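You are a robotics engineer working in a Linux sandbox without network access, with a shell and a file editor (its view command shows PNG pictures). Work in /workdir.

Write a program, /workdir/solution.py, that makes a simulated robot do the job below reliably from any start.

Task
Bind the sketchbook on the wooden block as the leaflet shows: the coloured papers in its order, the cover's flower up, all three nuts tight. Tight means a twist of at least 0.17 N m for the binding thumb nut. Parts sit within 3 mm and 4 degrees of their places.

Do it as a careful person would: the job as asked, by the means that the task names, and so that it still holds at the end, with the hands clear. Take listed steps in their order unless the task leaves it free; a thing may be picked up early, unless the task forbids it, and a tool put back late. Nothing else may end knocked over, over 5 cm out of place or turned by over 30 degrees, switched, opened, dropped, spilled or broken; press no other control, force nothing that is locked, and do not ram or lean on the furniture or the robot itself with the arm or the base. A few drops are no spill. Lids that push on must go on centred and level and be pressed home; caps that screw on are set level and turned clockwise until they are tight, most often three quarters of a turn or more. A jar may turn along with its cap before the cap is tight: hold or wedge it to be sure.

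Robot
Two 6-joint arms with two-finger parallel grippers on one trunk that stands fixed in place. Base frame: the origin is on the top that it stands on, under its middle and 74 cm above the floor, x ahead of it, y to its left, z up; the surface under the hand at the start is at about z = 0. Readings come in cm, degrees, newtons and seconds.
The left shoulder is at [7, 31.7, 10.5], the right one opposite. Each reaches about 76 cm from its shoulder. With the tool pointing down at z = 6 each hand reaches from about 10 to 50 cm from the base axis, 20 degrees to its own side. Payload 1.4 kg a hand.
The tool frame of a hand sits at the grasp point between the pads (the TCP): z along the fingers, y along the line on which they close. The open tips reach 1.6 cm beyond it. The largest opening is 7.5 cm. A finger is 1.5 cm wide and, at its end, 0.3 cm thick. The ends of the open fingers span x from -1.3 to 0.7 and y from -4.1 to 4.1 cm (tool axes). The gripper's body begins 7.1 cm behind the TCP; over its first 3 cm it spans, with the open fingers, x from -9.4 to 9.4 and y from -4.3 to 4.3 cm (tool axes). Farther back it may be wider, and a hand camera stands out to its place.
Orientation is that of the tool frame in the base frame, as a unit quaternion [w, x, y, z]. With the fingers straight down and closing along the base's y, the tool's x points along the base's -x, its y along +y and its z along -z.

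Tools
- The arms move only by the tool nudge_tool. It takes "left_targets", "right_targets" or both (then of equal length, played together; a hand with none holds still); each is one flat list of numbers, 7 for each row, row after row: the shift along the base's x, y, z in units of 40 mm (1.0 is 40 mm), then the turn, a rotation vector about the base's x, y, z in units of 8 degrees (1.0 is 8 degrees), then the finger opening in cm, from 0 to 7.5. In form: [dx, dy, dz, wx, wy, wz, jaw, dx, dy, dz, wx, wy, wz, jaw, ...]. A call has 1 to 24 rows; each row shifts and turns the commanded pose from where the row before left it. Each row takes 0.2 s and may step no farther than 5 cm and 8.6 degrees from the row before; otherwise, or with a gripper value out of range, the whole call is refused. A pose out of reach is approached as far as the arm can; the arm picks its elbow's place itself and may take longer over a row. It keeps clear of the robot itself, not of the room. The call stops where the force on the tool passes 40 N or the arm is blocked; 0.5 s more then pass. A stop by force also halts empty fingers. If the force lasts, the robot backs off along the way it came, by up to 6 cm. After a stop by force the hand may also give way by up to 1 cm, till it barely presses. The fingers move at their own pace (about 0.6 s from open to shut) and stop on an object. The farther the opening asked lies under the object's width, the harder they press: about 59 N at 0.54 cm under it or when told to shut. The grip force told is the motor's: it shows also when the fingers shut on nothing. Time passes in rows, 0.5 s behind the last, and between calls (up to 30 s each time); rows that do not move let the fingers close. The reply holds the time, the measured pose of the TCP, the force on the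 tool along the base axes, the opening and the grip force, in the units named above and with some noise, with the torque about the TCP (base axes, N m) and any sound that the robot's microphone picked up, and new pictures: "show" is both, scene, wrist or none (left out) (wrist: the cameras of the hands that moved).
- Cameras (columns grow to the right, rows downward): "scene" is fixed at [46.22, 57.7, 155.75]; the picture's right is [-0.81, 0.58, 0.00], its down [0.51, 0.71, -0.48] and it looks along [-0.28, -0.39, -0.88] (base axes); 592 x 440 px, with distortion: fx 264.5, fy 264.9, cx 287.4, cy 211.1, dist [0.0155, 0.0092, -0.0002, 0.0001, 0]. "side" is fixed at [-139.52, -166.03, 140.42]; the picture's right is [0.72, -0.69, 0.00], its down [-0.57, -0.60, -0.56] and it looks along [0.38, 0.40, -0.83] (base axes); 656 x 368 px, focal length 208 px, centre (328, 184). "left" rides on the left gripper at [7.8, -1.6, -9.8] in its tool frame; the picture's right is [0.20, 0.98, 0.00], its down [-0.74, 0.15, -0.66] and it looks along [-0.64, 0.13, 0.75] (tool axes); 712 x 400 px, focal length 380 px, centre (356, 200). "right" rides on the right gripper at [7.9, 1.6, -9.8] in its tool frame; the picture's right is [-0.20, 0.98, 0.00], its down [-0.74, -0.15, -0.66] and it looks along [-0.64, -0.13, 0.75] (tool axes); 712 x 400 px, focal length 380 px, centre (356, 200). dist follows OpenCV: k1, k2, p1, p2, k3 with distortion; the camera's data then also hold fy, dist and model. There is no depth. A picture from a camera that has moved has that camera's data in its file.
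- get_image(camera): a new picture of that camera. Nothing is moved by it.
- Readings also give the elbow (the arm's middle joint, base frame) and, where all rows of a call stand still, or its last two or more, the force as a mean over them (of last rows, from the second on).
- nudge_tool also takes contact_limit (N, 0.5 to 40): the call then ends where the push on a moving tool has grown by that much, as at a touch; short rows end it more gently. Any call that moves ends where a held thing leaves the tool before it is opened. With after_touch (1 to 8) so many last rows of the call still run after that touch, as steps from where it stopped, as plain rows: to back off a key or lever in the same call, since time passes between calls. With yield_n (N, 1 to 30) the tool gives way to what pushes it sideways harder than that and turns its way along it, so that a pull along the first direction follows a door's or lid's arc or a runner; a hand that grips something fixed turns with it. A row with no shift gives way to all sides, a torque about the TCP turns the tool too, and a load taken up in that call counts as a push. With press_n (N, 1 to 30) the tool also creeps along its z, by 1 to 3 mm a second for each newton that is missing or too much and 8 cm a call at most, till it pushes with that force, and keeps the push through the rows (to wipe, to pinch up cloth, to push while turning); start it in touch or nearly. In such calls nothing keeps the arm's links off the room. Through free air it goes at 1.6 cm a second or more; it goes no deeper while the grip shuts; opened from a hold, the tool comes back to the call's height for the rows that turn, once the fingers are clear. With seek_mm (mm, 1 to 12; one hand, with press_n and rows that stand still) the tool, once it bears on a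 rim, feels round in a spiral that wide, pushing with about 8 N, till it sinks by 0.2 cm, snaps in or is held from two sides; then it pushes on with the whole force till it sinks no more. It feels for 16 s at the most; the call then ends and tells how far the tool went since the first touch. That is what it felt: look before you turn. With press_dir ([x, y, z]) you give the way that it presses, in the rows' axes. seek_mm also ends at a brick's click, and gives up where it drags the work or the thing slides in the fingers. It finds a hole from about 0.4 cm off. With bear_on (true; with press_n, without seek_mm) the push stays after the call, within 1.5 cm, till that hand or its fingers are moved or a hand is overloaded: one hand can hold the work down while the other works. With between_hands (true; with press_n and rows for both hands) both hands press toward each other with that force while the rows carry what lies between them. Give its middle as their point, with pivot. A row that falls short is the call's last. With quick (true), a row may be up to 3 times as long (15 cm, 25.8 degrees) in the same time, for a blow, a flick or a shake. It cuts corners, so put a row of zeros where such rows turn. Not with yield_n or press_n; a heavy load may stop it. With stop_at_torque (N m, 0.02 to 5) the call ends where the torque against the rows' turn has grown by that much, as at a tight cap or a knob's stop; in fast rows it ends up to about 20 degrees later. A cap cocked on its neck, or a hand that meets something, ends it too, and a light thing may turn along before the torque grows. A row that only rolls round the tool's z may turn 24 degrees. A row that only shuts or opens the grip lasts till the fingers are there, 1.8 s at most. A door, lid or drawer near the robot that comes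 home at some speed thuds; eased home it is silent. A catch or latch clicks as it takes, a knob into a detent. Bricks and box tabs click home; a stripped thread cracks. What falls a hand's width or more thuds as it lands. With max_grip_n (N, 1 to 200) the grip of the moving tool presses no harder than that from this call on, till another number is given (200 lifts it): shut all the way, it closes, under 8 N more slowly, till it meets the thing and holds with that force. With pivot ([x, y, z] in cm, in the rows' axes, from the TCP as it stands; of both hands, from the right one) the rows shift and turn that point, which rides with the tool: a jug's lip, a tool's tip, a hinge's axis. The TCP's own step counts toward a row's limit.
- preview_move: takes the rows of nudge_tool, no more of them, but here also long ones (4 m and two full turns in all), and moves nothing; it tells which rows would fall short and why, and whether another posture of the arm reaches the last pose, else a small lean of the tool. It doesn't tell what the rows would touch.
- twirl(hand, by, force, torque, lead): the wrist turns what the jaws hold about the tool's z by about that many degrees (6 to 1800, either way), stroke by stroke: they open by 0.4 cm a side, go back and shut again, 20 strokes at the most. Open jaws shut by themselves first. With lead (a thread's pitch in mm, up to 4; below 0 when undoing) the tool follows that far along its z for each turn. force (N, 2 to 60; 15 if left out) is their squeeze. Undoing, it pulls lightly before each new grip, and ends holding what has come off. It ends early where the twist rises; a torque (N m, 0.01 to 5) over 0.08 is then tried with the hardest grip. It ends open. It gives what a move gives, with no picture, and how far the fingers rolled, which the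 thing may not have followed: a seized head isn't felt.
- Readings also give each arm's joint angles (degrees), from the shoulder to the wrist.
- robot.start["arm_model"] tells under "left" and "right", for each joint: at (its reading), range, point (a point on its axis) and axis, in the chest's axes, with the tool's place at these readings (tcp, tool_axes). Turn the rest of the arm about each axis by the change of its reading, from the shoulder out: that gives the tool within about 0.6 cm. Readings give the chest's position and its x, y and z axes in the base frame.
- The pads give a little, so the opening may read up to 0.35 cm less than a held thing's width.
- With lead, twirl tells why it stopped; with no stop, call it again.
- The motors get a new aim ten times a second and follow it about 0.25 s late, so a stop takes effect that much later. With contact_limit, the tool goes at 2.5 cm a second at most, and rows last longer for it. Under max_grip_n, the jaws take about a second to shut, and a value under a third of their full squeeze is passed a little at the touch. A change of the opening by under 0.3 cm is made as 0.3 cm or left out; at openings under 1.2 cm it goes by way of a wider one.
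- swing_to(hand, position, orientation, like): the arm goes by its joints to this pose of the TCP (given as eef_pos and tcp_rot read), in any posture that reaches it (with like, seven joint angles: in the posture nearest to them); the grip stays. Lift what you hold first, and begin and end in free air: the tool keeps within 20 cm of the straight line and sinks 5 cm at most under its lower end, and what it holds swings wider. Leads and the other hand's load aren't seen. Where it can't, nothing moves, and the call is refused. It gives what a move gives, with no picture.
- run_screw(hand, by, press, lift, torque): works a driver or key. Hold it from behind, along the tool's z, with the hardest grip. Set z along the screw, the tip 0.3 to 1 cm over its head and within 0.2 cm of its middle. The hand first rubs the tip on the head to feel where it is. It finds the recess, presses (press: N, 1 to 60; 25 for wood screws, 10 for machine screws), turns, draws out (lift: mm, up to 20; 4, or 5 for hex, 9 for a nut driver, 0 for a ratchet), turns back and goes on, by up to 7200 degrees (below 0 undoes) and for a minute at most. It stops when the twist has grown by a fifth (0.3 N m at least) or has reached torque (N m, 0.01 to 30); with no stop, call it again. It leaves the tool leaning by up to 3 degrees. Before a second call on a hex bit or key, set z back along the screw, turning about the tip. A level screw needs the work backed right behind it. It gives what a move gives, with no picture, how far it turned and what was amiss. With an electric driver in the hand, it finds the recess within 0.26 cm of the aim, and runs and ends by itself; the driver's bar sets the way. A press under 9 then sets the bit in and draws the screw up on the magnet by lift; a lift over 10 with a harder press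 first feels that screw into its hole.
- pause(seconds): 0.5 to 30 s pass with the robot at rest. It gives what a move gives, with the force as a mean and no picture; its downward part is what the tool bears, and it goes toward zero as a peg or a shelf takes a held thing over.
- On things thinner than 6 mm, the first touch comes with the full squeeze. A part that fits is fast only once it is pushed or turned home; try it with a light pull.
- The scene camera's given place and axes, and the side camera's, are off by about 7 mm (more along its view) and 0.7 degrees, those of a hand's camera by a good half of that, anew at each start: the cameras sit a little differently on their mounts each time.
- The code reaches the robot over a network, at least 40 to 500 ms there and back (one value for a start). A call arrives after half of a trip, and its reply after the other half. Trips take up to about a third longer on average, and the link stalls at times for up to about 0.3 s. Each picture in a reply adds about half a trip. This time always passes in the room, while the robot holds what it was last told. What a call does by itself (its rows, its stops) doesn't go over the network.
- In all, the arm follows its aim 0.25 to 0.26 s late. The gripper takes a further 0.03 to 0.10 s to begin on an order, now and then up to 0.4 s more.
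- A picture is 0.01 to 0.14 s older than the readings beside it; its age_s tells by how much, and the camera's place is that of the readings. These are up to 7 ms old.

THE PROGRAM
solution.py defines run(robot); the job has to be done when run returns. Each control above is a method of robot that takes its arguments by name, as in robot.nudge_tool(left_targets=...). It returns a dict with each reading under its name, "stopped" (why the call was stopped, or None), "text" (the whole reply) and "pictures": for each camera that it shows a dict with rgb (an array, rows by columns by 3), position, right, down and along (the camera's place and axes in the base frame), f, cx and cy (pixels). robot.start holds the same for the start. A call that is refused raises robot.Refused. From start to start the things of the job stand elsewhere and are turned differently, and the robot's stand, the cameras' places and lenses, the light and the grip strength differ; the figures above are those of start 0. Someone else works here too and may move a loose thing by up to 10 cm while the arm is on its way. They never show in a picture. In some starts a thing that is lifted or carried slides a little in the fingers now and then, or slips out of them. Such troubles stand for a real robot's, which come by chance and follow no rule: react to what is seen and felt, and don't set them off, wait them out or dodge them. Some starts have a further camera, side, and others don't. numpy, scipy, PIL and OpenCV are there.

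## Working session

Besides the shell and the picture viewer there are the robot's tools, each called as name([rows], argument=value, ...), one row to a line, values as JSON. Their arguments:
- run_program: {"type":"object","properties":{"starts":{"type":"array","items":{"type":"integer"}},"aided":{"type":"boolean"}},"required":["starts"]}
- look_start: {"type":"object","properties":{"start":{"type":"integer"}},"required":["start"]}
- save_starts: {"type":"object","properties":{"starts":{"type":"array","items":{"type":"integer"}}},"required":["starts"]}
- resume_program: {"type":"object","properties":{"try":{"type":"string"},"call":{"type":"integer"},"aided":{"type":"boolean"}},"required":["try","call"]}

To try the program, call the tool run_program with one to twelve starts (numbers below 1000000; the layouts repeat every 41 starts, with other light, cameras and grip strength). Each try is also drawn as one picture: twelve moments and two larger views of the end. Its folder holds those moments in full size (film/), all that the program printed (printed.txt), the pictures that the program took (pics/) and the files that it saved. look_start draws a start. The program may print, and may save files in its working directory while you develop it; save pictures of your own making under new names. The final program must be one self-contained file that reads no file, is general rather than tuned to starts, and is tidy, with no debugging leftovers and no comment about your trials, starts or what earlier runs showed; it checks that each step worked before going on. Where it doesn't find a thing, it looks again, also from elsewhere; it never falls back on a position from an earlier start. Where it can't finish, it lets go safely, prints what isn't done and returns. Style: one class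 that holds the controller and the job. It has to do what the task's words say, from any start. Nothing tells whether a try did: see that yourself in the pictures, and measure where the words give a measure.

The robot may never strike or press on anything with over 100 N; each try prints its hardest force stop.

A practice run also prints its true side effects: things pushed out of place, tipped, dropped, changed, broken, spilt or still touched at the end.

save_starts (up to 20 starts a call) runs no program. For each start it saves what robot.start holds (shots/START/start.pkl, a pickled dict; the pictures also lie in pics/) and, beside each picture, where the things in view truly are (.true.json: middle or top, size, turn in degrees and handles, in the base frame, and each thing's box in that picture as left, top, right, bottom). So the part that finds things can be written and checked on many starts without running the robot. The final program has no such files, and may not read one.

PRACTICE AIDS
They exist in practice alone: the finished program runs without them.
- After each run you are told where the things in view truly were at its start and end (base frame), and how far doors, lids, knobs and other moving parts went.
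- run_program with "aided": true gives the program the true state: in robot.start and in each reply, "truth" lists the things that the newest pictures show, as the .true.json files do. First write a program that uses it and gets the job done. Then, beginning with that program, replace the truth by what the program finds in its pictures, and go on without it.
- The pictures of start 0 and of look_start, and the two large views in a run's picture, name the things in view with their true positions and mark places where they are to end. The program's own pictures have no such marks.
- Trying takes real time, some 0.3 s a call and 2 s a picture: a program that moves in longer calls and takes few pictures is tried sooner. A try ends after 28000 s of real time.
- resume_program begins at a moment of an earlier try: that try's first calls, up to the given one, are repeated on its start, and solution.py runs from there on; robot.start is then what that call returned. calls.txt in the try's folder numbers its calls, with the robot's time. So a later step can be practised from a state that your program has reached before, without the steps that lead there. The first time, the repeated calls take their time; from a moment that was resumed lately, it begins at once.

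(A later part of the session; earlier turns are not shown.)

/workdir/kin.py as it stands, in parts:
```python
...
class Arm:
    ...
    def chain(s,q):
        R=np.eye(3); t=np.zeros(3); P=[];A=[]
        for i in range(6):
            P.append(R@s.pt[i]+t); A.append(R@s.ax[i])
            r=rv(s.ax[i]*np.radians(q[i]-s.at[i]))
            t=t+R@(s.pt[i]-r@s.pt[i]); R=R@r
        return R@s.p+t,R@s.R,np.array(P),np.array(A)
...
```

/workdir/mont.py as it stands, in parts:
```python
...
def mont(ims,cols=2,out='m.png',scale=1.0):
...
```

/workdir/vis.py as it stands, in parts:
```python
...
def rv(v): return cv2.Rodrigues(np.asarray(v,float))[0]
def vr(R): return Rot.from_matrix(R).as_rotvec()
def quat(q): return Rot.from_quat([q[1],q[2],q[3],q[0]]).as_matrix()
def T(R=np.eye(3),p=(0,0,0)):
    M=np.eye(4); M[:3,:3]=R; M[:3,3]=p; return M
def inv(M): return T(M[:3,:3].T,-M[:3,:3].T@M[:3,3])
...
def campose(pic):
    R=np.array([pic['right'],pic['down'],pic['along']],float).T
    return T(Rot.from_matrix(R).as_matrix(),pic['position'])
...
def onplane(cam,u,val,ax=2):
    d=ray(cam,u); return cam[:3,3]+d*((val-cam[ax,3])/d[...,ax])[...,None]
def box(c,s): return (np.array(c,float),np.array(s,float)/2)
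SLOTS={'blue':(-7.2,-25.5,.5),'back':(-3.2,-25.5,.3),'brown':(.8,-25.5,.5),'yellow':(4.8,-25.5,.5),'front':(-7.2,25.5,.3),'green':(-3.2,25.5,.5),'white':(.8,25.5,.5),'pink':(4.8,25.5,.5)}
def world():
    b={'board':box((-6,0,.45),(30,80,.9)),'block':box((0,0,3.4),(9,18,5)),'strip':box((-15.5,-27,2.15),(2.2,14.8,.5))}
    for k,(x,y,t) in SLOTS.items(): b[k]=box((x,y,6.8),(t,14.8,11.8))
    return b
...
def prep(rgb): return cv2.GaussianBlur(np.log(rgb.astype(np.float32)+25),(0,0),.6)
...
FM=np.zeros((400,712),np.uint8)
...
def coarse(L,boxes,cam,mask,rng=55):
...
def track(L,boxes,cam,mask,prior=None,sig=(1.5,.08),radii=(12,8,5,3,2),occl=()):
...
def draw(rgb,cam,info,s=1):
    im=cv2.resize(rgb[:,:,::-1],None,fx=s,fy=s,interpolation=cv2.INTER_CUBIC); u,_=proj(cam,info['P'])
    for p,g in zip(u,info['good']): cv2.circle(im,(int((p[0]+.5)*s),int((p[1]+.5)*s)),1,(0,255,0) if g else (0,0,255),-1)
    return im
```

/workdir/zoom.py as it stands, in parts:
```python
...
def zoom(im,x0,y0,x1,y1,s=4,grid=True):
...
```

run_program(starts=[2,4,10], aided=true)

```text
start 2: the program ran to its end; ended at 107 s after 69 calls; force stops 0; side effects: none; picture: runs/007_start2/film.png
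truly, at the start (base frame, cm): post bar middle [22.2, 66.4, 3.5], turned -132.0 degrees; back cover middle [37.8, 8.5, 6.8], turned 90.0 degrees; white paper block middle [41.8, 59.5, 6.8], turned 90.0 degrees; yellow paper block middle [45.8, 8.5, 6.8], turned 90.0 degrees; pink paper block middle [45.8, 59.5, 6.8], turned 90.0 degrees; blue paper block middle [33.8, 8.5, 6.8], turned 90.0 degrees; green paper block middle [37.8, 59.5, 6.8], turned 90.0 degrees; brown paper block middle [41.8, 8.5, 6.8], turned 90.0 degrees; front cover middle [33.8, 59.5, 6.8], turned 90.0 degrees; spine strip middle [25.5, 7.0, 2.2], turned -90.0 degrees; binding thumb nut middle [29.8, 21.0, 1.5], turned -48.0 degrees; binding thumb nut middle [20.2, 29.0, 1.5], turned 28.0 degrees; binding thumb nut middle [26.8, 33.8, 1.5], turned -8.0 degrees; yellow t-shirt middle [43.7, -21.0, 2.2], its own corners (two of the hem, then the upper outer ends) [[38.7, -23.3, 0.3], [44.1, -20.4, 0.2], [46.9, -27.2, 0.1], [39.3, -9.5, 0.1]], the middle of its top edge [48.2, -17.5, 0.2], 22% lying open; bookbinding board middle [35.0, 34.0, 2.0], turned -90.0 degrees; binding block middle [41.0, 34.0, 3.4], turned -90.0 degrees
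truly, at the end (base frame, cm): back cover middle [37.8, 8.5, 6.8], turned 90.0 degrees; white paper block middle [41.8, 59.5, 6.8], turned 90.0 degrees; yellow paper block middle [45.8, 8.5, 6.8], turned 90.0 degrees; pink paper block middle [45.8, 59.5, 6.8], turned 90.0 degrees; blue paper block middle [33.8, 8.5, 6.8], turned 90.0 degrees; green paper block middle [37.8, 59.5, 6.8], turned 90.0 degrees; brown paper block middle [41.8, 8.5, 6.8], turned 90.0 degrees; front cover middle [33.8, 59.5, 6.8], turned 90.0 degrees; spine strip middle [25.5, 7.0, 2.2], turned -90.0 degrees; binding thumb nut middle [20.2, 29.0, 1.5], turned 28.0 degrees; binding thumb nut middle [26.8, 33.8, 1.5], turned -8.0 degrees; binding block middle [41.0, 34.0, 3.4], turned -90.0 degrees; bookbinding board middle [35.0, 34.0, 2.0], turned -90.0 degrees; bookbinding leaflet middle [61.5, 40.1, 13.3], turned -90.0 degrees
.4, -2.1] t 43.0
go left [43. 34. 18.] err [-0.13 -0.04 -0.23] [ 0.14  0.52 -0.22] [-5.9 23.4 63.1 82.  88.9 -6. ] [0.6, 1.0, -1.2] t 44.7
go left [33. 39. 10.] err [ 0.01 -0.14  0.18] [ 0.48 -0.08 -0.36] [-24.3   9.1 100.   70.7  90.3  45.4] [2.8, 1.6, 0.9] t 47.7
go left [41. 53. 18.] err [ 0.21 -0.02  0.09] [-0.18 -0.6  -0.25] [-27.8  25.9  60.4  78.  115.8  58.4] [-3.9, -1.3, -2.1] t 49.9
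go left [36. 34. 20.] err [-0.2   0.14 -0.14] [0.38 0.05 0.63] [-7.7  4.3 82.5 78.3 88.6 -7. ] [1.9, -0.1, 1.7] t 53.6
go left [41. 15. 18.] err [0.19 0.01 0.04] [-0.16 -0.27  0.24] [ 16.5  20.   68.6  81.6  61.3 -70.8] [1.0, 0.1, 0.9] t 57.3
go left [18.53 50.16 21.8 ] err [ 0.11  0.13 -0.02] [-0.49 -0.42 -0.76] [-50.5  -9.6  91.7  85.   89.2 -51. ] [-1.1, 1.0, 0.6] t 61.4
go right [ 32.99 -30.    21.87] err [ 0.21  0.07 -0.22] [ 0.14 -0.24 -0.21] [ 0.   0.1 82.4 83.2 89.9  0.2] [1.2, -0.3, 0.3] t 62.8
go right [21.97 -1.67 29.38] err [-0.07 -0.25  0.04] [-0.17 -0.26  0.5 ] [34.7  0.1 81.6 85.8 50.1 88.9] [1.7, 0.4, 1.4] t 65.8
go right [21.64  5.5  28.48] err [-0.21 -0.04  0.11] [ 0.11  0.24 -0.18] [45.1 14.4 67.6 84.7 49.8 90.5] [-2.6, -1.9, -1.9] t 67.5
go right [14.44 12.7  30.3 ] err [0.05 0.05 0.34] [ 0.45  0.3  -0.06] [59.8 25.1 49.3 85.1 49.5 90.2] [-1.1, -0.1, -0.1] t 69.4
go right [32.34  1.23 27.79] err [ 0.05  0.11 -0.35] [ 0.49  0.42 -0.  ] [ 69.8  19.7  63.   83.9 129.5 -90.1] [0.7, -1.2, -0.6] t 76.8
go right [23.81  0.81 20.26] err [ 0.12 -0.05  0.07] [-0.79 -0.09  0.71] [60.  20.8 60.7 86.1 90.3 -0.8] [2.0, 3.9, 1.6] t 80.9
go right [20.28 -9.59 18.63] err [-0.07  0.03  0.01] [ 0.01 -0.19  0.3 ] [50.2 -0.1 90.1 84.9 90.1 29.9] [0.9, 2.2, 1.5] t 83.4
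go right [38.93 18.35 17.83] err [-0.02 -0.15 -0.1 ] [-0.11  0.98 -0.63] [ 59.9  40.4  49.1  51.   89.8 -79.1] [-3.5, -4.6, -2.3] t 87.8
go right [26.75 24.7  17.83] err [-0.02  0.21  0.17] [-0.39 -0.39  0.51] [65.2 41.4 46.9 51.9 90.2 79.5] [-2.2, -4.7, -1.6] t 93.1
go right [33. 26. 20.] err [-0.01 -0.04 -0.4 ] [-0.16  0.49  0.23] [ 72.6  32.4  90.3 -17.4 136.3 101.3] [1.7, 3.8, -0.2] t 96.2
go right [35. 30. 12.] err [-0.07  0.05  0.37] [0.44 0.09 0.01] [ 72.2  50.5  83.4 -36.7 136.9  95.6] [-1.2, -4.1, 0.9] t 98.1
grip right 0 0.0 40.7
go left [27.57 34.57 21.46] err [-0.08 -0.18  0.08] [-0.18  0.06 -0.13] [ -9.6 -10.   91.8  85.3  89.9  -9.8] [-0.2, 0.0, -1.6] t 102.3
go left [38.44 32.47 29.39] err [-0.08 -0.13 -0.14] [ 0.06  0.31 -0.08] [-29.8  -0.1  82.3  85.   50.3  90.1] [0.6, 0.6, 0.1] t 106.7

start 4: the program ran to its end; ended at 93 s after 71 calls; force stops 0; side effects: none; picture: runs/007_start4/film.png
truly, at the start (base frame, cm): post bar middle [17.8, 62.0, 3.5], turned 121.0 degrees; back cover middle [32.8, 13.5, 6.8], turned 90.0 degrees; white paper block middle [36.8, 64.5, 6.8], turned 90.0 degrees; yellow paper block middle [40.8, 13.5, 6.8], turned 90.0 degrees; pink paper block middle [40.8, 64.5, 6.8], turned 90.0 degrees; blue paper block middle [28.8, 13.5, 6.8], turned 90.0 degrees; green paper block middle [32.8, 64.5, 6.8], turned 90.0 degrees; brown paper block middle [36.8, 13.5, 6.8], turned 90.0 degrees; front cover middle [28.8, 64.5, 6.8], turned 90.0 degrees; spine strip middle [20.5, 12.0, 2.2], turned -90.0 degrees; binding thumb nut middle [25.6, 74.5, 1.5], turned -97.0 degrees; binding thumb nut middle [20.3, 30.7, 1.5], turned -68.0 degrees; binding block middle [36.0, 39.0, 3.4], turned -90.0 degrees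; bookbinding board middle [30.0, 39.0, 2.0], turned -90.0 degrees; yellow t-shirt middle [38.7, -16.0, 2.2], its own corners (two of the hem, then the upper outer ends) [[33.7, -18.3, 0.3], [39.1, -15.4, 0.2], [41.9, -22.2, 0.1], [34.3, -4.5, 0.1]], the middle of its top edge [43.2, -12.5, 0.2], 22% lying open; bookbinding leaflet middle [57.0, 39.0, 13.3], turned -90.0 degrees
truly, at the end (base frame, cm): post bar middle [17.8, 62.0, 3.5], turned 121.0 degrees; back cover middle [32.8, 13.5, 6.8], turned 90.0 degrees; white paper block middle [36.8, 64.5, 6.8], turned 90.0 degrees; yellow paper block middle [40.8, 13.5, 6.8], turned 90.0 degrees; pink paper block middle [40.8, 64.5, 6.8], turned 90.0 degrees; blue paper block middle [28.8, 13.5, 6.8], turned 90.0 degrees; green paper block middle [32.8, 64.5, 6.8], turned 90.0 degrees; brown paper block middle [36.8, 13.5, 6.8], turned 90.0 degrees; front cover middle [28.8, 64.5, 6.8], turned 90.0 degrees; spine strip middle [20.5, 12.0, 2.2], turned -90.0 degrees; binding thumb nut middle [24.7, 46.7, 1.5], turned -157.0 degrees; bookbinding board middle [30.0, 39.0, 2.0], turned -90.0 degrees; binding block middle [36.0, 39.0, 3.4], turned -90.0 degrees; bookbinding leaflet middle [57.0, 39.0, 13.3], turned -90.0 degrees
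5, -1.3] t 39.3
go left [38. 39. 18.] err [0.22 0.03 0.01] [-0.02  0.07  0.23] [-15.3  14.1  75.1  79.3  87.  -14.7] [-1.4, -1.0, -1.8] t 40.4
go left [28. 44. 10.] err [ 0.02 -0.04  0.04] [-0.12 -0.23 -0.2 ] [-37.7   5.5 104.4  69.9  89.7  32.1] [2.4, 0.4, 1.0] t 43.0
go left [36. 58. 18.] err [0.15 0.01 0.07] [-0.   -0.27 -0.24] [-38.   20.4  68.8  70.9 113.   47.7] [0.0, -0.9, -0.4] t 44.7
go left [31. 39. 20.] err [-0.09  0.16  0.02] [ 0.35 -0.17  0.86] [-20.   -3.3  89.7  79.1  85.4 -18.7] [0.2, -0.4, 0.3] t 47.9
go left [36. 20. 18.] err [-0.07  0.01 -0.05] [ 0.43 -0.12 -0.14] [ 10.6   6.4  85.4  82.1  61.  -78. ] [-2.4, -0.4, -2.3] t 51.0
go left [18.53 50.16 21.8 ] err [ 0.07 -0.04 -0.01] [-0.37 -0.78 -0.67] [-50.4 -10.2  92.1  84.9  89.  -50.8] [-0.4, -0.2, -1.5] t 54.4
go right [ 32.99 -30.    21.87] err [ 0.28  0.2  -0.26] [ 0.04 -0.58 -0.34] [ 0.4 -0.1 82.8 82.7 90.1  0.6] [-0.2, 0.1, -1.2] t 55.6
go right [21.97 -1.67 29.38] err [-0.27 -0.33  0.04] [-0.1   0.05  0.71] [34.7 -0.2 82.  86.1 49.7 88.7] [2.1, 0.3, 1.4] t 58.4
go right [21.64  5.5  28.48] err [-0.17 -0.09  0.22] [ 0.41  0.4  -0.22] [44.9 14.5 67.5 84.8 49.5 90.3] [-0.9, -1.1, -0.8] t 59.6
go right [14.44 12.7  30.3 ] err [0.25 0.14 0.17] [0.19 0.21 0.  ] [59.7 25.9 48.3 85.8 49.7 89.7] [-1.9, -2.5, -2.7] t 60.9
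go right [32.34  1.23 27.79] err [-0.04  0.23 -0.28] [0.17 0.73 0.01] [ 70.   20.5  61.6  85.  129.3 -89.9] [0.4, 3.1, 2.1] t 67.5
go right [23.81  0.81 20.26] err [-0.09 -0.19  0.03] [-0.69 -0.03  0.72] [60.1 20.2 61.7 85.8 90.2 -0.7] [1.4, 3.9, 1.9] t 71.0
go right [20.28 -9.59 18.63] err [ 0.31  0.13 -0.1 ] [ 0.17 -0.38 -0.18] [49.7  0.2 90.  84.4 90.1 29.9] [1.5, 1.2, 1.5] t 73.0
go right [38.93 18.35 17.83] err [-0.39 -0.15  0.16] [-0.18  0.77 -0.7 ] [ 60.3  40.   49.2  51.3  90.2 -78.9] [-3.0, -5.3, -1.7] t 76.9
go right [26.75 24.7  17.83] err [ 0.1   0.02 -0.19] [-0.65 -0.32  0.75] [64.9 41.  48.3 51.2 89.9 79. ] [2.5, 1.2, -0.2] t 81.9
go right [28. 31. 20.] err [ 0.08 -0.01  0.28] [0.2  0.1  0.67] [ 79.5  40.3  75.8  -9.4 142.8 103.6] [0.1, 1.4, 1.8] t 84.5
go right [30. 35. 12.] err [-0.07  0.12 -0.21] [ 0.19  0.32 -0.64] [ 78.9  59.2  66.9 -27.1 144.2  97.6] [-0.5, -4.2, 0.7] t 85.8
grip right 0 0.0 41.1
go left [27.57 34.57 21.46] err [-0.04 -0.11  0.05] [0.03 0.28 0.01] [-9.6 -9.8 91.7 85.4 90.3 -9.6] [-1.4, -0.1, -1.1] t 89.0
go left [38.44 32.47 29.39] err [-0.04  0.19 -0.19] [ 0.18  0.21 -0.18] [-30.2   0.4  81.8  85.4  50.3  89.3] [-1.4, -1.1, -1.6] t 92.9

start 10: the program ran to its end; ended at 120 s after 71 calls; force stops 0; side effects: none; picture: runs/007_start10/film.png
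truly, at the start (base frame, cm): post bar middle [27.1, 47.3, 3.5], turned -8.0 degrees; back cover middle [37.8, 13.5, 6.8], turned 90.0 degrees; white paper block middle [41.8, 64.5, 6.8], turned 90.0 degrees; yellow paper block middle [45.8, 13.5, 6.8], turned 90.0 degrees; pink paper block middle [45.8, 64.5, 6.8], turned 90.0 degrees; blue paper block middle [33.8, 13.5, 6.8], turned 90.0 degrees; green paper block middle [37.8, 64.5, 6.8], turned 90.0 degrees; brown paper block middle [41.8, 13.5, 6.8], turned 90.0 degrees; front cover middle [33.8, 64.5, 6.8], turned 90.0 degrees; spine strip middle [25.5, 12.0, 2.2], turned -90.0 degrees; binding thumb nut middle [26.8, 63.3, 1.5], turned -127.0 degrees; yellow t-shirt middle [43.7, -16.0, 2.2], its own corners (two of the hem, then the upper outer ends) [[38.7, -18.3, 0.3], [44.1, -15.4, 0.2], [46.9, -22.2, 0.1], [39.3, -4.5, 0.1]], the middle of its top edge [48.2, -12.5, 0.2], 22% lying open; bookbinding board middle [35.0, 39.0, 2.0], turned -90.0 degrees; binding block middle [41.0, 39.0, 3.4], turned -90.0 degrees; paint box middle [33.8, 34.0, -16.3], turned -90.0 degrees; paint kit board middle [41.0, 34.0, -17.4], turned -90.0 degrees
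truly, at the end (base frame, cm): post bar middle [27.1, 47.3, 3.5], turned -8.0 degrees; back cover middle [37.8, 13.5, 6.8], turned 90.0 degrees; white paper block middle [41.8, 64.5, 6.8], turned 90.0 degrees; yellow paper block middle [45.8, 13.5, 6.8], turned 90.0 degrees; pink paper block middle [45.8, 64.5, 6.8], turned 90.0 degrees; blue paper block middle [33.8, 13.5, 6.8], turned 90.0 degrees; green paper block middle [37.8, 64.5, 6.8], turned 90.0 degrees; brown paper block middle [41.8, 13.5, 6.8], turned 90.0 degrees; front cover middle [33.8, 64.5, 6.8], turned 90.0 degrees; spine strip middle [25.5, 12.0, 2.2], turned -90.0 degrees; bookbinding board middle [35.0, 39.0, 2.0], turned -90.0 degrees; binding block middle [41.0, 39.0, 3.4], turned -90.0 degrees; bookbinding leaflet middle [61.7, 41.0, 13.3], turned -91.0 degrees; paint box middle [33.8, 34.0, -16.3], turned -90.0 degrees; paint kit board middle [41.0, 34.0, -17.4], turned -90.0 degrees
50.9
go left [43. 39. 18.] err [ 0.14  0.03 -0.09] [-0.04 -0.05  0.34] [-13.4  26.3  58.6  83.5  87.3 -12.8] [-1.4, -0.5, -2.4] t 52.9
go left [33. 44. 10.] err [ 0.13 -0.09  0.01] [-0.12 -0.23 -0.36] [-32.3  14.5  93.8  71.4  89.8  37.4] [2.3, 1.5, 0.0] t 56.2
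go left [41. 58. 18.] err [ 0.11 -0.01 -0.2 ] [ 0.25 -0.37 -0.18] [-33.8  32.2  51.7  77.8 114.5  52.1] [-4.7, -2.0, -2.2] t 58.8
go left [36. 39. 20.] err [0.01 0.1  0.11] [0.58 0.18 0.88] [-16.6   7.4  78.3  79.7  86.6 -15.4] [0.4, 0.0, 1.0] t 62.7
go left [41. 20. 18.] err [-0.04  0.07  0.16] [ 0.18 -0.26 -0.35] [  8.8  18.4  70.2  86.3  60.5 -80.3] [0.6, 0.1, 0.1] t 66.6
go left [18.53 50.16 21.8 ] err [ 0.03 -0.22 -0.06] [-0.86 -0.34 -0.43] [-50.2 -10.   92.   85.3  89.  -50.5] [0.7, 0.4, 1.2] t 70.6
go right [ 32.99 -30.    21.87] err [ 0.44  0.15 -0.12] [ 0.11 -0.24  0.01] [ 0.2  0.6 81.7 83.4 90.   0.2] [1.4, 0.1, 1.6] t 72.1
go right [21.97 -1.67 29.38] err [-0.44 -0.28  0.01] [-0.26  0.33  0.12] [35.  -0.7 82.6 85.6 50.1 89.8] [2.1, 0.0, 2.7] t 75.2
go right [21.64  5.5  28.48] err [ 0.05 -0.08  0.06] [ 0.21  0.2  -0.21] [44.8 14.9 67.2 85.  49.7 90. ] [-3.2, -1.2, -2.5] t 77.0
go right [14.44 12.7  30.3 ] err [-0.13  0.15  0.23] [0.15 0.25 0.29] [60.2 25.7 48.6 85.7 49.6 90.1] [-2.8, -3.0, -1.6] t 79.1
go right [32.34  1.23 27.79] err [ 0.13  0.22 -0.35] [0.2  0.84 0.02] [ 69.7  20.6  61.6  84.9 129.2 -90.1] [-0.2, -1.5, -0.8] t 86.6
go right [23.81  0.81 20.26] err [-0.04 -0.2   0.11] [-0.92  0.38  0.59] [59.9 20.7 60.8 86.5 90.  -0.7] [0.9, 1.7, 1.9] t 90.9
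go right [20.28 -9.59 18.63] err [-0.02  0.07  0.06] [ 0.07 -0.52  0.17] [50.3 -0.2 90.  84.8 90.4 30.1] [0.8, 2.1, 1.9] t 93.7
go right [38.93 18.35 17.83] err [-0.06 -0.27  0.17] [-0.12  0.64 -0.74] [ 59.9  40.1  49.   51.3  90.1 -79.3] [-1.9, -5.1, -1.6] t 98.5
go right [26.75 24.7  17.83] err [ 0.17  0.17 -0.38] [-0.77 -0.45  0.45] [65.  41.4 48.  51.1 90.3 79.2] [-0.5, -1.9, -1.2] t 104.0
go right [33. 31. 20.] err [-0.03 -0.02  0.37] [0.24 0.22 0.07] [ 74.4  43.   71.4  -9.4 138.2 101.7] [0.4, 0.0, 1.7] t 107.4
go right [35. 35. 12.] err [-0.12  0.01  0.03] [ 0.23  0.21 -0.17] [ 73.8  61.6  62.1 -26.  138.7  96.1] [-2.1, -5.4, 1.1] t 109.7
grip right 0 0.0 41.2
go left [27.57 34.57 21.46] err [-0.2  -0.05  0.02] [0.14 0.05 0.14] [ -9.8 -10.5  92.3  85.1  90.3  -9.8] [-1.6, -0.2, -1.7] t 114.0
go left [38.44 32.47 29.39] err [-0.06 -0.   -0.28] [ 0.47  0.41 -0.54] [-29.8   0.3  82.   85.3  50.5  89.4] [-1.3, -1.2, -2.1] t 118.8
```

```bash
cd /workdir; python3 -c "
import pickle; from mont import mont
log=pickle.load(open('runs/007_start2/log.pkl','rb'))
print([(i,l['cam'][0],l['tag']) for i,l in enumerate(log)])
mont([log[i]['pic']['rgb'][:,:,::-1] for i in (0,1,2,3,4,5,20,21,25,26,28,29,30,31,8)],3,scale=.7)
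"
```

```text
[(0, 'l', 'survey'), (1, 'l', 'survey'), (2, 'l', 'survey'), (3, 'l', 'survey'), (4, 'l', 'survey'), (5, 'l', 'survey'), (6, 'l', 'survey'), (7, 'l', 'survey'), (8, 'l', 'survey'), (9, 'l', 'survey'), (10, 'l', 'survey'), (11, 'l', 'near'), (12, 'l', 'near'), (13, 'l', 'near'), (14, 'l', 'near'), (15, 'l', 'near'), (16, 'l', 'near'), (17, 'l', 'near'), (18, 'l', 'near'), (19, 'r', 'survey'), (20, 'r', 'survey'), (21, 'r', 'survey'), (22, 'r', 'survey'), (23, 'r', 'survey'), (24, 'r', 'survey'), (25, 'r', 'survey'), (26, 'r', 'survey'), (27, 'r', 'place'), (28, 'r', 'place'), (29, 'l', 'see right'), (30, 'l', 'see right')]Traceback (most recent call last):
  File "<string>", line 5, in <module>
    mont([log[i]['pic']['rgb'][:,:,::-1] for i in (0,1,2,3,4,5,20,21,25,26,28,29,30,31,8)],3,scale=.7)
          ~~~^^^
IndexError: list index out of range
```

View /workdir/m.png

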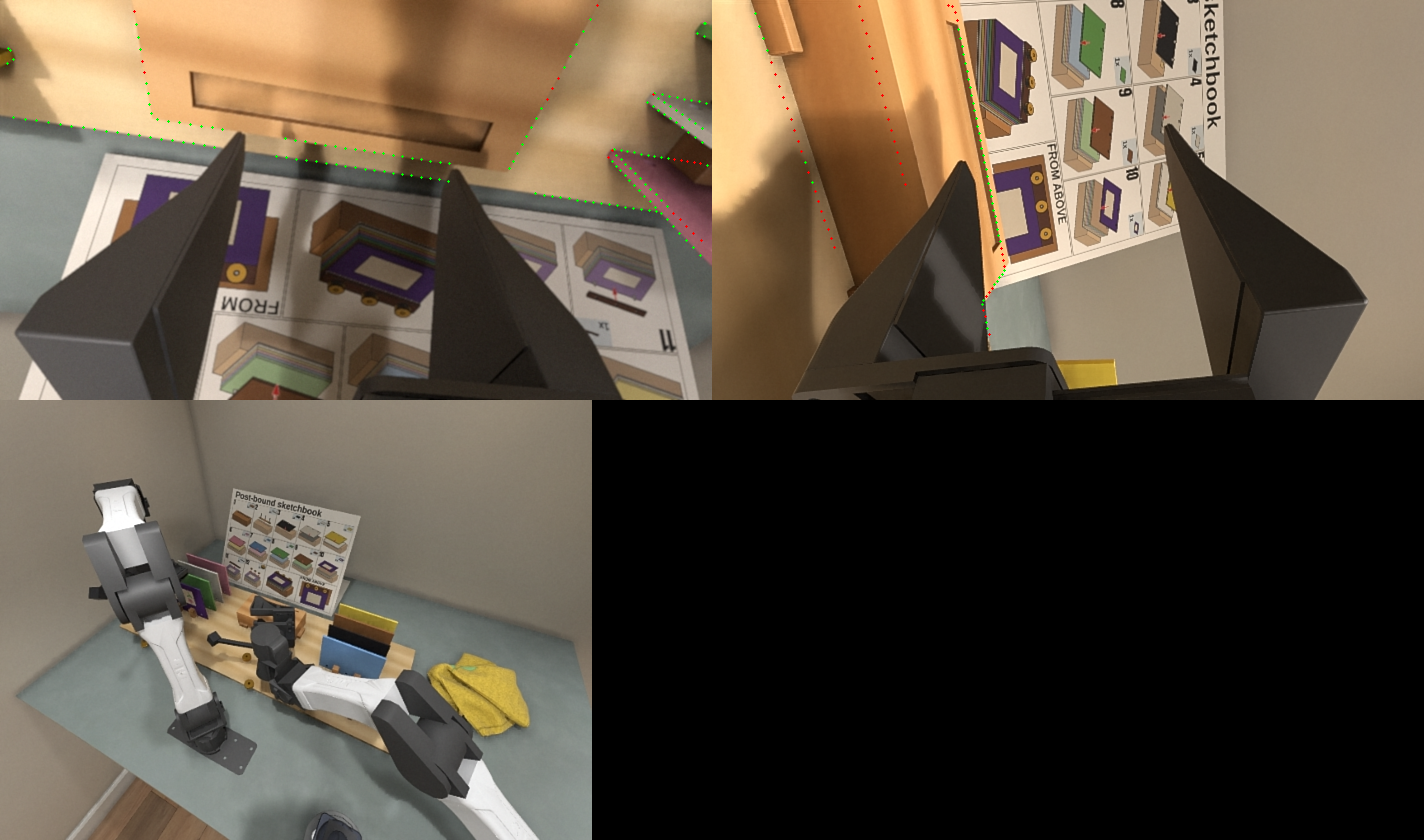

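```bash
cd /workdir; python3 -c "
import pickle; from mont import mont
log=pickle.load(open('runs/007_start2/log.pkl','rb'))
mont([log[i]['pic']['rgb'][:,:,::-1] for i in (0,1,2,3,4,5,20,21,25,28,29,30)],3,scale=.7)
"
```

```text
(no output)
```

View /workdir/m.png

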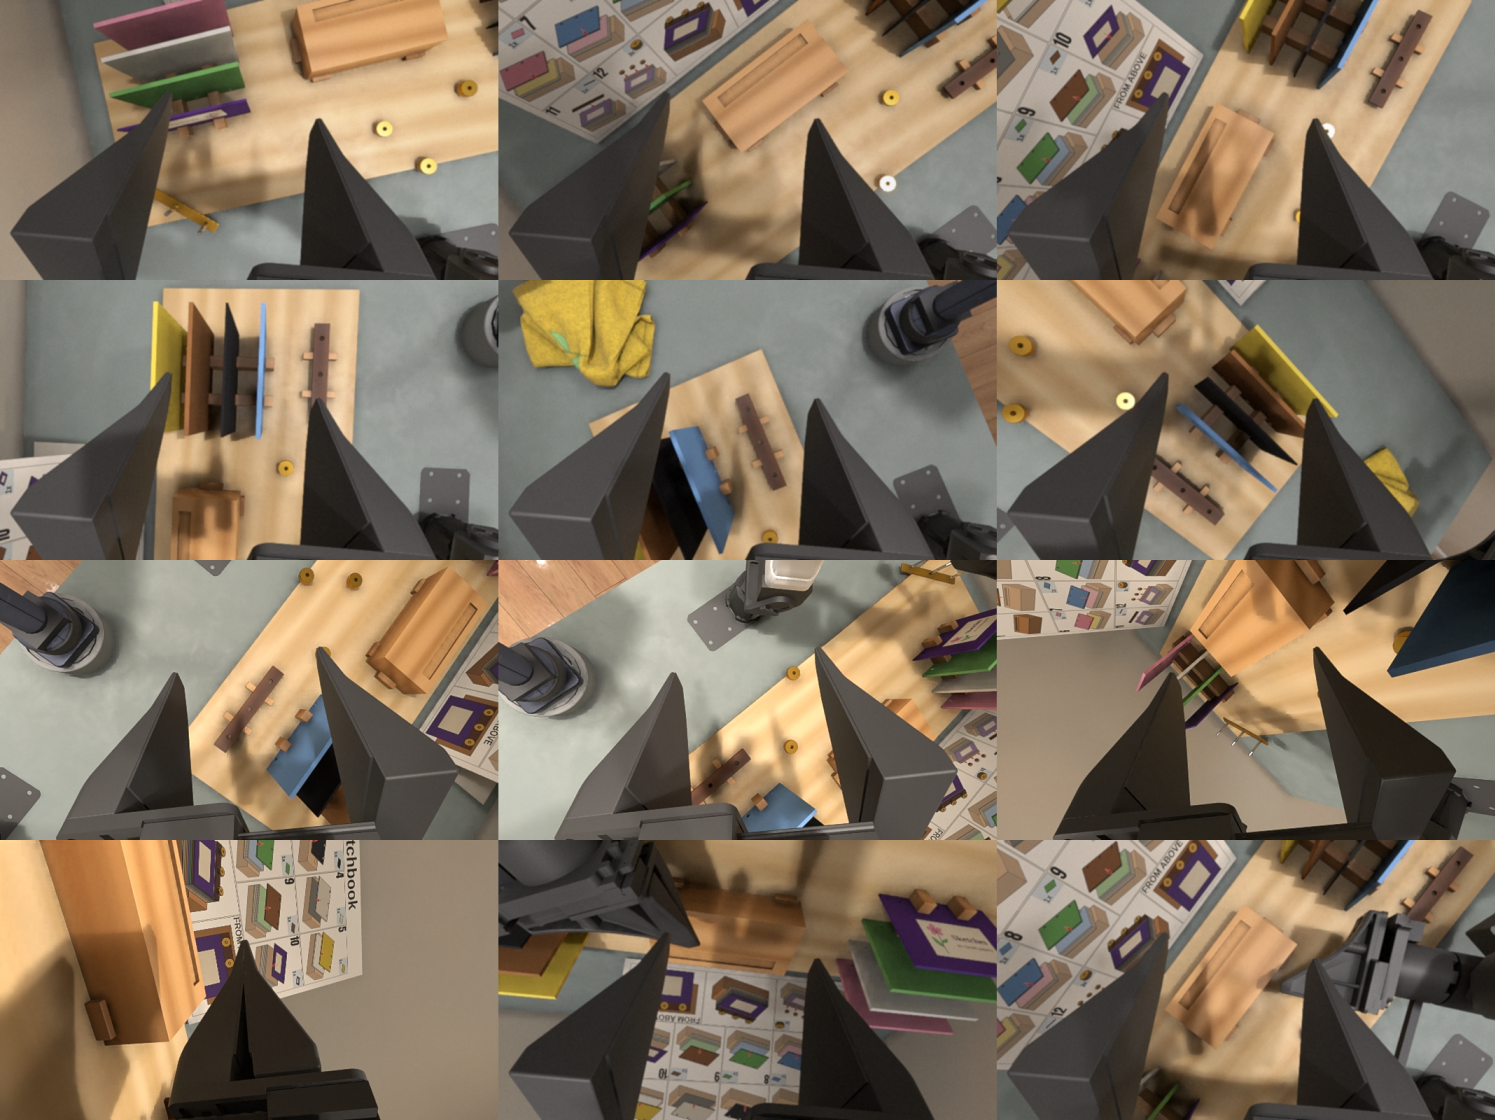

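```bash
cd /workdir; python3 -c "
import pickle; from mont import mont; from zoom import zoom
log=pickle.load(open('runs/007_start2/log.pkl','rb')); g=lambda i:log[i]['pic']['rgb'][:,:,::-1]
mont([zoom(g(30),370,60,712,330,2),zoom(g(29),0,0,330,200,2),zoom(g(28),220,120,560,400,2),zoom(g(20),180,100,560,400,2)],2)
"
```

```text
(no output)
```

View /workdir/m.png

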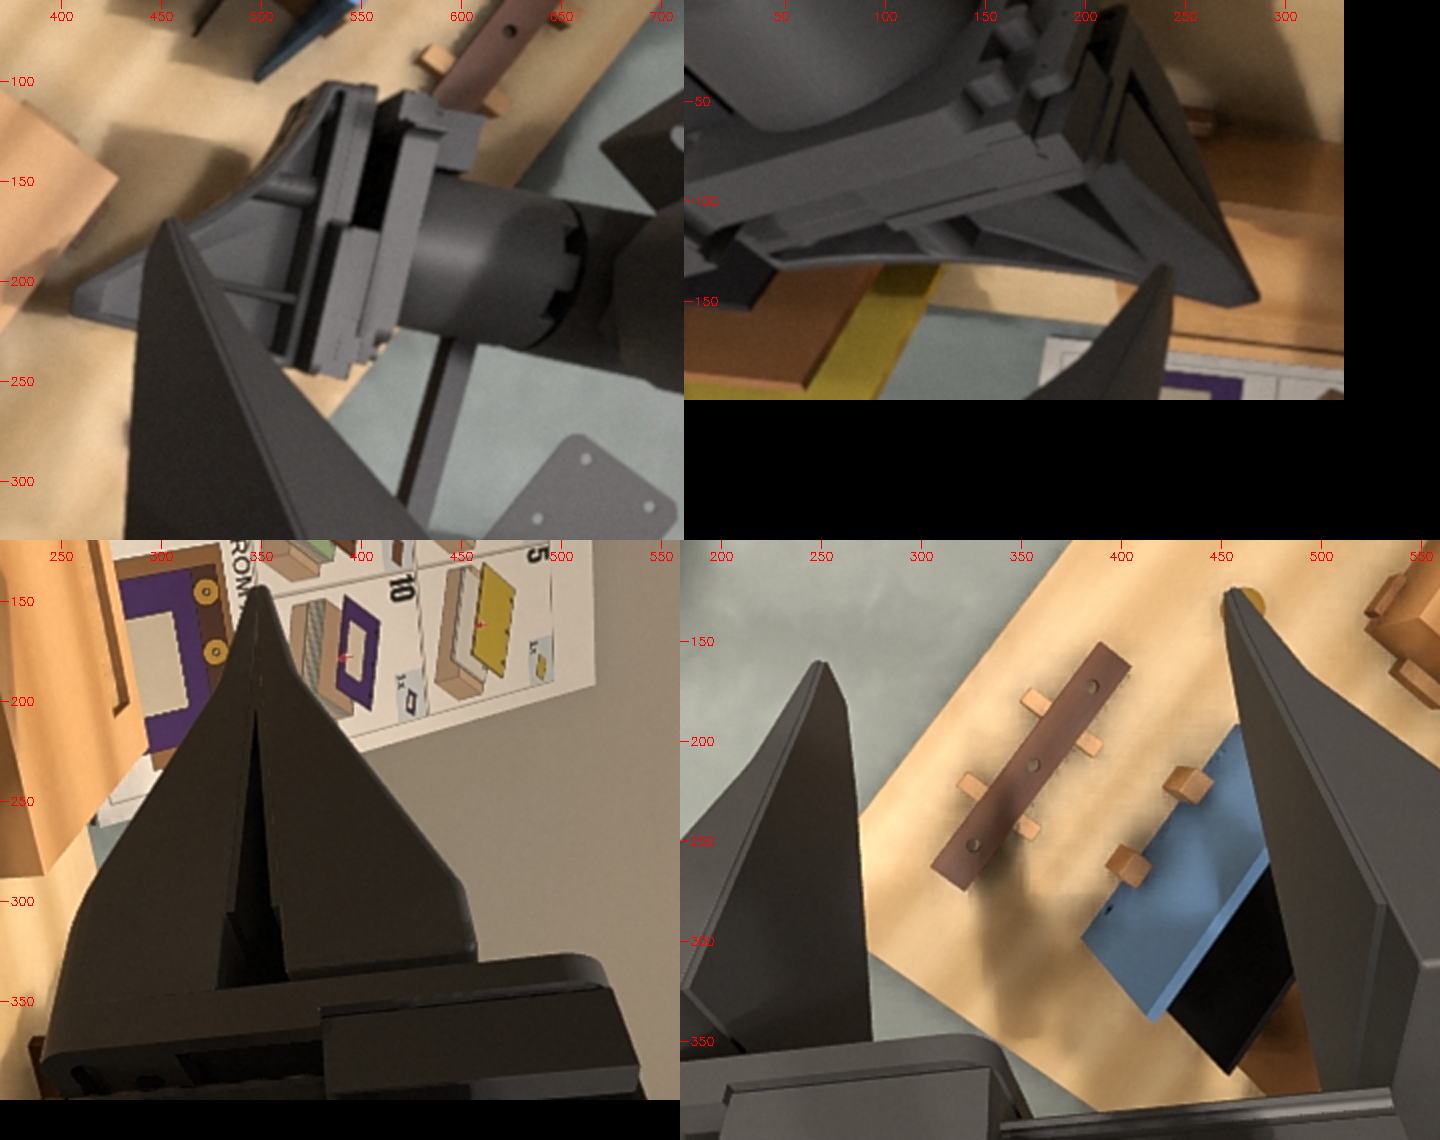

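```bash
cd /workdir; cat > t2.py <<'E'
from vis import *
np.set_printoptions(precision=2,suppress=True,linewidth=150)
c=pickle.load(open('cams5.pkl','rb'))
k=c['026']
b=onplane(k,[[189.5,118],[223.5,122],[358,142],[388,145.5]],.9); print(b)
t=onplane(k,[[184.3,124.3],[220,128.5]],b[:,0].mean(),0); print(t)
print(onplane(k,[[185,130.5],[220.5,135]],t[:,2].mean()))
k=c['019']
b=onplane(k,[[69.5,132.7],[113.5,139],[150.5,183],[136,181]],.9); print(b)
t=onplane(k,[[58.7,141.7],[105.3,147.5]],b[:2,0].mean(),0); print(t)
print(onplane(k,[[61,148.7],[107,154.7],[131.5,191],[145,192]],t[:,2].mean()))
E
python3 t2.py
cat >> vis.py <<'E'
def fixtures():
    b={}
    for sy in(-1,1):
        b['cf%d'%sy]=box((-4.92,sy*6.75,1.5),(.7,3,1.2)); b['cs%d'%sy]=box((0,sy*9.42,1.5),(3,.7,1.2))
        for s2 in(-1,1):
            for k,(x,y,t) in SLOTS.items():
                if y*sy>0:
                    for s3 in(-1,1): b[k+'p%d%d'%(s2,s3)]=box((x+s3*(t/2+.1+.62),y+s2*2.7,2.4),(1.25,1.5,3))
        b['rest%d'%sy]=box((-15.5,-27+sy*2.75,1.4),(5,1,1))
    return b
E
cat > t5.py <<'E'
from vis import *; from mont import mont; import sys
np.set_printoptions(precision=2,suppress=True,linewidth=150)
bx=list(world().values()); fx=list(fixtures().values()); ims=[]; out={}
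for run,B in(('007_start2',(41,34,0)),('007_start4',(36,39,0)),('007_start10',(41,39,0))):
  log=pickle.load(open(f'runs/{run}/log.pkl','rb')); B=T(p=B); res=[]
  for i,l in enumerate(log):
    if l['tag'] not in('survey','near'): continue
    h=l['cam']; m=FM if h=='left' else FM[:,::-1]; m=cv2.dilate(m.copy(),np.ones((31,31)))
    c0=inv(B)@campose(l['pic']); L=prep(l['pic']['rgb']); tool=inv(B)@T(quat(l['r'][h+'_tcp_rot']),l['r'][h+'_eef_pos'])
    c,sc=coarse(L,bx,c0,m); c,info=track(L,bx,c,m,c0,occl=fx)
    res.append(dict(h=h,q=np.array(l['r'][h+'_joint angles'])[[0,1,3,4,5,6]],tool=tool,c0=c0,c=c,H=info['H'],frac=info['frac'],n=info['n'],i=i))
    if run=='007_start4' and i in(3,11,12,16):
        _,info2=track(L,bx+fx,c,m,c0,radii=(2,)); ims.append(draw(l['pic']['rgb'],c,info2))
  out[run]=(B,res); print(run,[('%.2f'%r['frac']) for r in res])
pickle.dump(out,open('cal7.pkl','wb')); mont(ims,2)
E
python3 t5.py
```

```text
[[-5.09 -8.21  0.9 ]
 [-5.16 -5.52  0.9 ]
 [-5.05  5.58  0.9 ]
 [-5.12  8.16  0.9 ]]
[[-5.1  -8.27  1.93]
 [-5.1  -5.56  1.83]]
[[-4.5  -8.32  1.88]
 [-4.53 -5.54  1.88]]
[[-5.07  5.49  0.9 ]
 [-5.08  8.23  0.9 ]
 [-1.65  9.97  0.9 ]
 [-1.65  8.97  0.9 ]]
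[[-5.08  5.46  2.  ]
 [-5.08  8.21  1.91]]
[[-4.5   5.39  1.96]
 [-4.55  8.21  1.96]
 [-1.62  9.12  1.96]
 [-1.7  10.04  1.96]]
007_start2 ['0.96', '0.90', '0.93', '0.92', '0.84', '0.91', '0.95', '0.93', '0.84', '0.92', '0.90', '0.96', '0.94', '0.93', '0.93', '0.65', '0.88', '0.97', '0.83', '0.76', '0.70', '0.88', '0.97', '0.92', '0.91', '0.93', '0.96']
007_start4 ['0.92', '0.92', '0.96', '0.95', '0.91', '0.91', '0.92', '0.89', '0.86', '0.90', '0.96', '0.96', '0.89', '0.92', '0.98', '0.98', '0.68', '0.94', '0.96', '0.91', '0.98', '0.79', '0.58', '0.46', '0.62', '0.97', '0.54', '0.71']
007_start10 ['0.91', '0.94', '0.92', '0.98', '0.94', '0.98', '0.96', '0.98', '0.89', '0.93', '0.95', '0.98', '0.95', '0.98', '0.99', '0.98', '0.62', '0.97', '0.99', '0.99', '0.99', '0.99', '0.90', '0.42', '0.93', '0.94', '0.49', '0.94']
```

View /workdir/m.png

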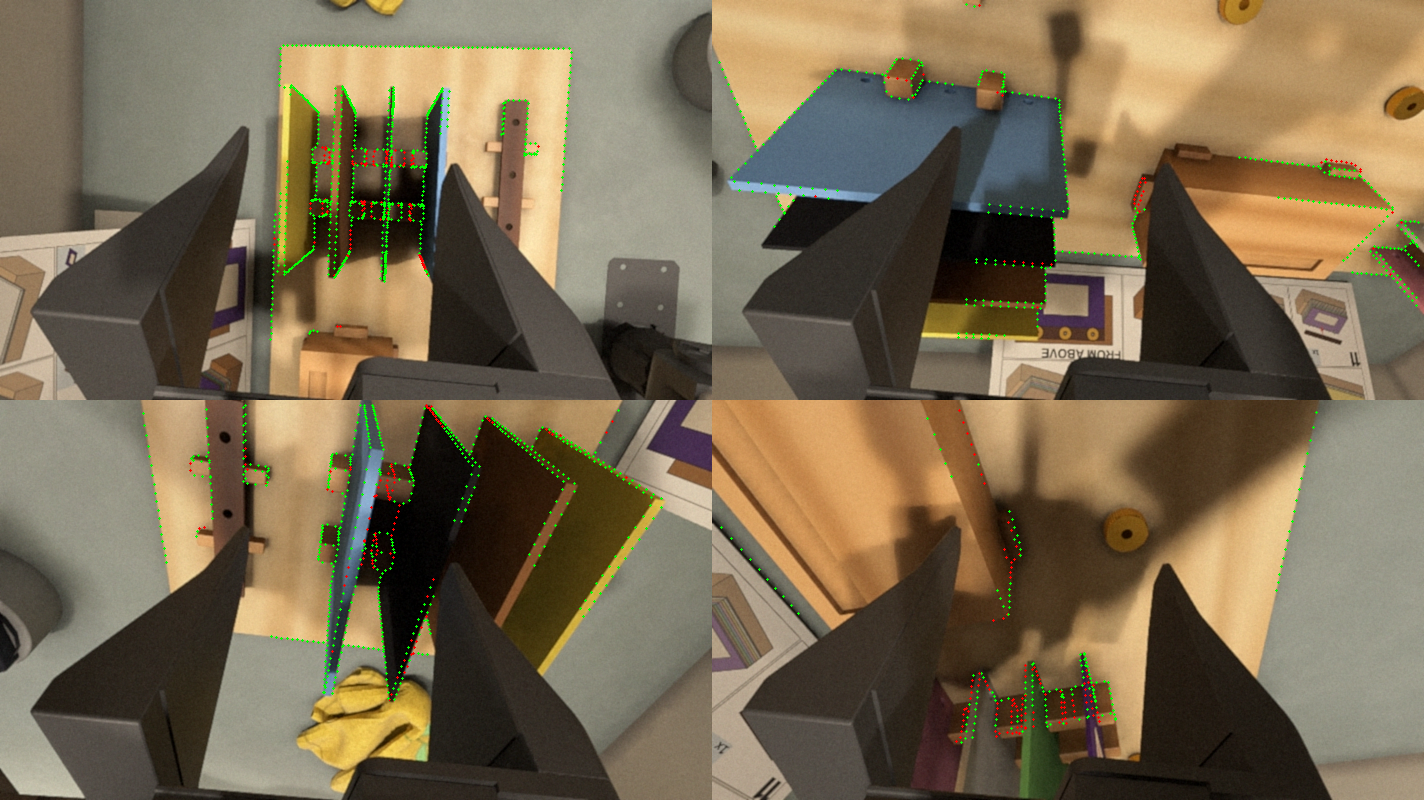

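```bash
cd /workdir; cat > t6.py <<'E'
from vis import *; from kin import Arm
from scipy.optimize import least_squares
np.set_printoptions(precision=2,suppress=True,linewidth=170)
out=pickle.load(open('cal7.pkl','rb'))
def grav(a,q):
    p,R,P,A=a.chain(q)
    M=[(1,(P[1]+P[2])/2,1.5),(2,(P[2]+P[3])/2,1.0),(3,(P[3]+P[4])/2,.47),(4,P[5]-3*R[:,2],.4),(5,P[5]+3*R[:,2],.7)]
    return np.array([sum(m*9.81*np.cross((c-P[j])/100,[0,0,-1])@A[j] for k,c,m in M if k>=j) for j in range(6)])
for run,(B,res) in out.items():
  st=pickle.load(open(f'shots/{run.split("start")[1]}/start.pkl','rb'))
  for h in('left','right'):
    a=Arm(st,h); rs=[r for r in res if r['h']==h and r['frac']>.8]
    for r in rs:
        M=B@r['tool']; r['qq']=a.ik(M[:3,3],M[:3,:3],r['q'])[0]; r['g']=grav(a,r['qq']); r['X']=inv(r['tool'])@r['c0']
    def f(x,raw=False):
        o=[]
        for r in rs:
            p,R=a.fk(r['qq']+x[:6]+x[12:18]*r['g']+x[18:24]*np.tanh(r['g']/.1))
            c=inv(B)@T(R,p)@r['X']@T(rv(np.radians(x[9:12])),x[6:9])
            e=np.r_[r['c'][:3,3]-c[:3,3],vr(r['c'][:3,:3]@c[:3,:3].T)]
            S=np.linalg.inv(r['H'])*9+np.diag([.07]*3+[.0025]*3)**2
            o.append(np.r_[e[:3],np.degrees(e[3:])] if raw else np.linalg.solve(np.linalg.cholesky(S),e))
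        if raw: return np.array(o)
        return np.r_[np.concatenate(o),x/np.r_[[3]*6,[.5]*3,[.5]*3,.01,.3,.3,1,1,1,[.2]*6]]
    s=least_squares(f,np.zeros(24),loss='soft_l1'); e=f(s.x,True)
    print(run,h,len(rs),'off',s.x[:6],'mount',s.x[6:12],'\n    comp',s.x[12:18],'back',s.x[18:],'rms',e.std(0))
    if run=='007_start4' and h=='left': print(np.c_[e,[r['g'] for r in rs]])
E
python3 t6.py
```

```text
007_start2 left 18 off [ 0.2   1.87 -1.4   1.7   0.23 -1.03] mount [ 0.15 -0.1   0.03  0.14  0.38  0.37] 
    comp [ 0.   -0.07 -0.05  1.   -0.15  0.  ] back [-0.    0.01 -0.01  0.01  0.27  0.  ] rms [0.12 0.25 0.16 0.5  0.28 0.15]
007_start2 right 6 off [ 1.41 -0.87  1.53 -2.69  1.33 -1.01] mount [ 0.16  0.57 -1.08  0.05  0.7   0.34] 
    comp [-0.    0.08  0.01 -0.58 -0.03  0.  ] back [ 0.   -0.    0.01 -0.01 -0.    0.  ] rms [0.33 0.07 0.15 0.42 0.32 0.08]
007_start4 left 19 off [ 1.33  1.27 -0.22  0.7   2.43 -0.62] mount [ 0.21  0.23 -0.55  0.06 -0.31 -0.34] 
    comp [ 0.   -0.05 -0.05  1.19 -0.07 -0.  ] back [ 0.    0.01 -0.   -0.07  0.03 -0.  ] rms [0.13 0.19 0.16 0.65 0.23 0.11]
[[-0.03 -0.33 -0.13 -1.11 -0.49  0.08  0.    5.22  5.13  0.37  0.29 -0.  ]
 [-0.04 -0.1   0.06 -0.91 -0.21 -0.    0.    5.13  5.14  0.39  0.29 -0.  ]
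 [ 0.04 -0.2   0.13 -0.12  0.08  0.08  0.    5.16  5.15  0.38  0.3  -0.  ]
 [ 0.07 -0.1  -0.    0.44 -0.01 -0.12  0.    5.15  5.14  0.39  0.29 -0.  ]
 [ 0.22  0.1  -0.26  0.86 -0.35  0.13  0.    5.13  5.15  0.39  0.29 -0.  ]
 [ 0.46  0.07  0.05  1.07 -0.01 -0.03  0.    5.1   5.16  0.39 -0.29 -0.  ]
 [ 0.05 -0.05 -0.09  0.21 -0.01  0.    0.    2.18  5.16  0.4  -0.3  -0.  ]
 [ 0.01 -0.02  0.01 -0.71  0.14 -0.07  0.    6.68  5.15  0.39 -0.3  -0.  ]
 [-0.03 -0.37 -0.33 -0.29 -0.52  0.01  0.    2.15  5.16  0.41  0.    0.  ]
 [ 0.03 -0.12 -0.35  0.08 -0.39 -0.05  0.    0.92  5.19  0.35  0.    0.  ]
 [ 0.05  0.25 -0.27  0.75 -0.46 -0.19  0.    2.24  5.17  0.41 -0.   -0.  ]
 [ 0.08  0.24 -0.03  0.82 -0.11 -0.12  0.    4.52  5.17  0.09 -0.    0.  ]
 [ 0.36  0.31  0.06  0.57 -0.2   0.1   0.    5.48  5.15  0.09 -0.    0.  ]
 [ 0.01 -0.11  0.1  -0.42  0.07  0.08  0.    6.35  5.16  0.09 -0.    0.  ]
 [ 0.07  0.02  0.2  -0.44  0.16  0.11  0.    7.89  5.21  0.09  0.   -0.  ]
 [ 0.06 -0.14  0.04 -0.16 -0.08  0.04  0.    7.42  5.34  0.38  0.02  0.  ]
 [ 0.07 -0.37  0.05 -1.15  0.31 -0.09  0.    8.53  5.52  0.56 -0.17  0.  ]
 [ 0.   -0.08 -0.1  -0.27 -0.26  0.28  0.    4.84  5.34  0.45  0.04  0.  ]
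 [ 0.17  0.11  0.1   0.12 -0.22  0.18  0.    6.21  5.25  0.24  0.23  0.  ]]
007_start4 right 2 off [ 2.81 -6.5   3.28 -4.92  1.9   4.04] mount [ 1.07 -0.62  0.23  1.31  0.76  0.4 ] 
    comp [-0.   -0.02  0.18 -0.28  0.64  0.  ] back [-0.   -0.01  0.01 -0.01  0.08  0.  ] rms [0.08 0.44 0.1  0.29 0.16 0.07]
007_start10 left 19 off [-0.39 -0.33  0.88 -0.34 -0.98 -0.82] mount [-0.09  0.02  0.47  0.19 -0.03  0.03] 
    comp [-0.    0.02 -0.04  0.38 -0.42  0.  ] back [-0.   -0.    0.    0.07  0.08  0.  ] rms [0.08 0.15 0.08 0.44 0.14 0.11]
007_start10 right 6 off [ 2.83 -6.79  0.17 -4.77  3.25  5.25] mount [ 0.41 -0.28 -0.02  0.26  0.74  0.58] 
    comp [ 0.    0.38  0.84  0.63 -1.14 -0.  ] back [-0.   -0.01  0.   -0.02 -0.12 -0.  ] rms [0.16 0.46 0.43 0.4  0.75 0.15]
```

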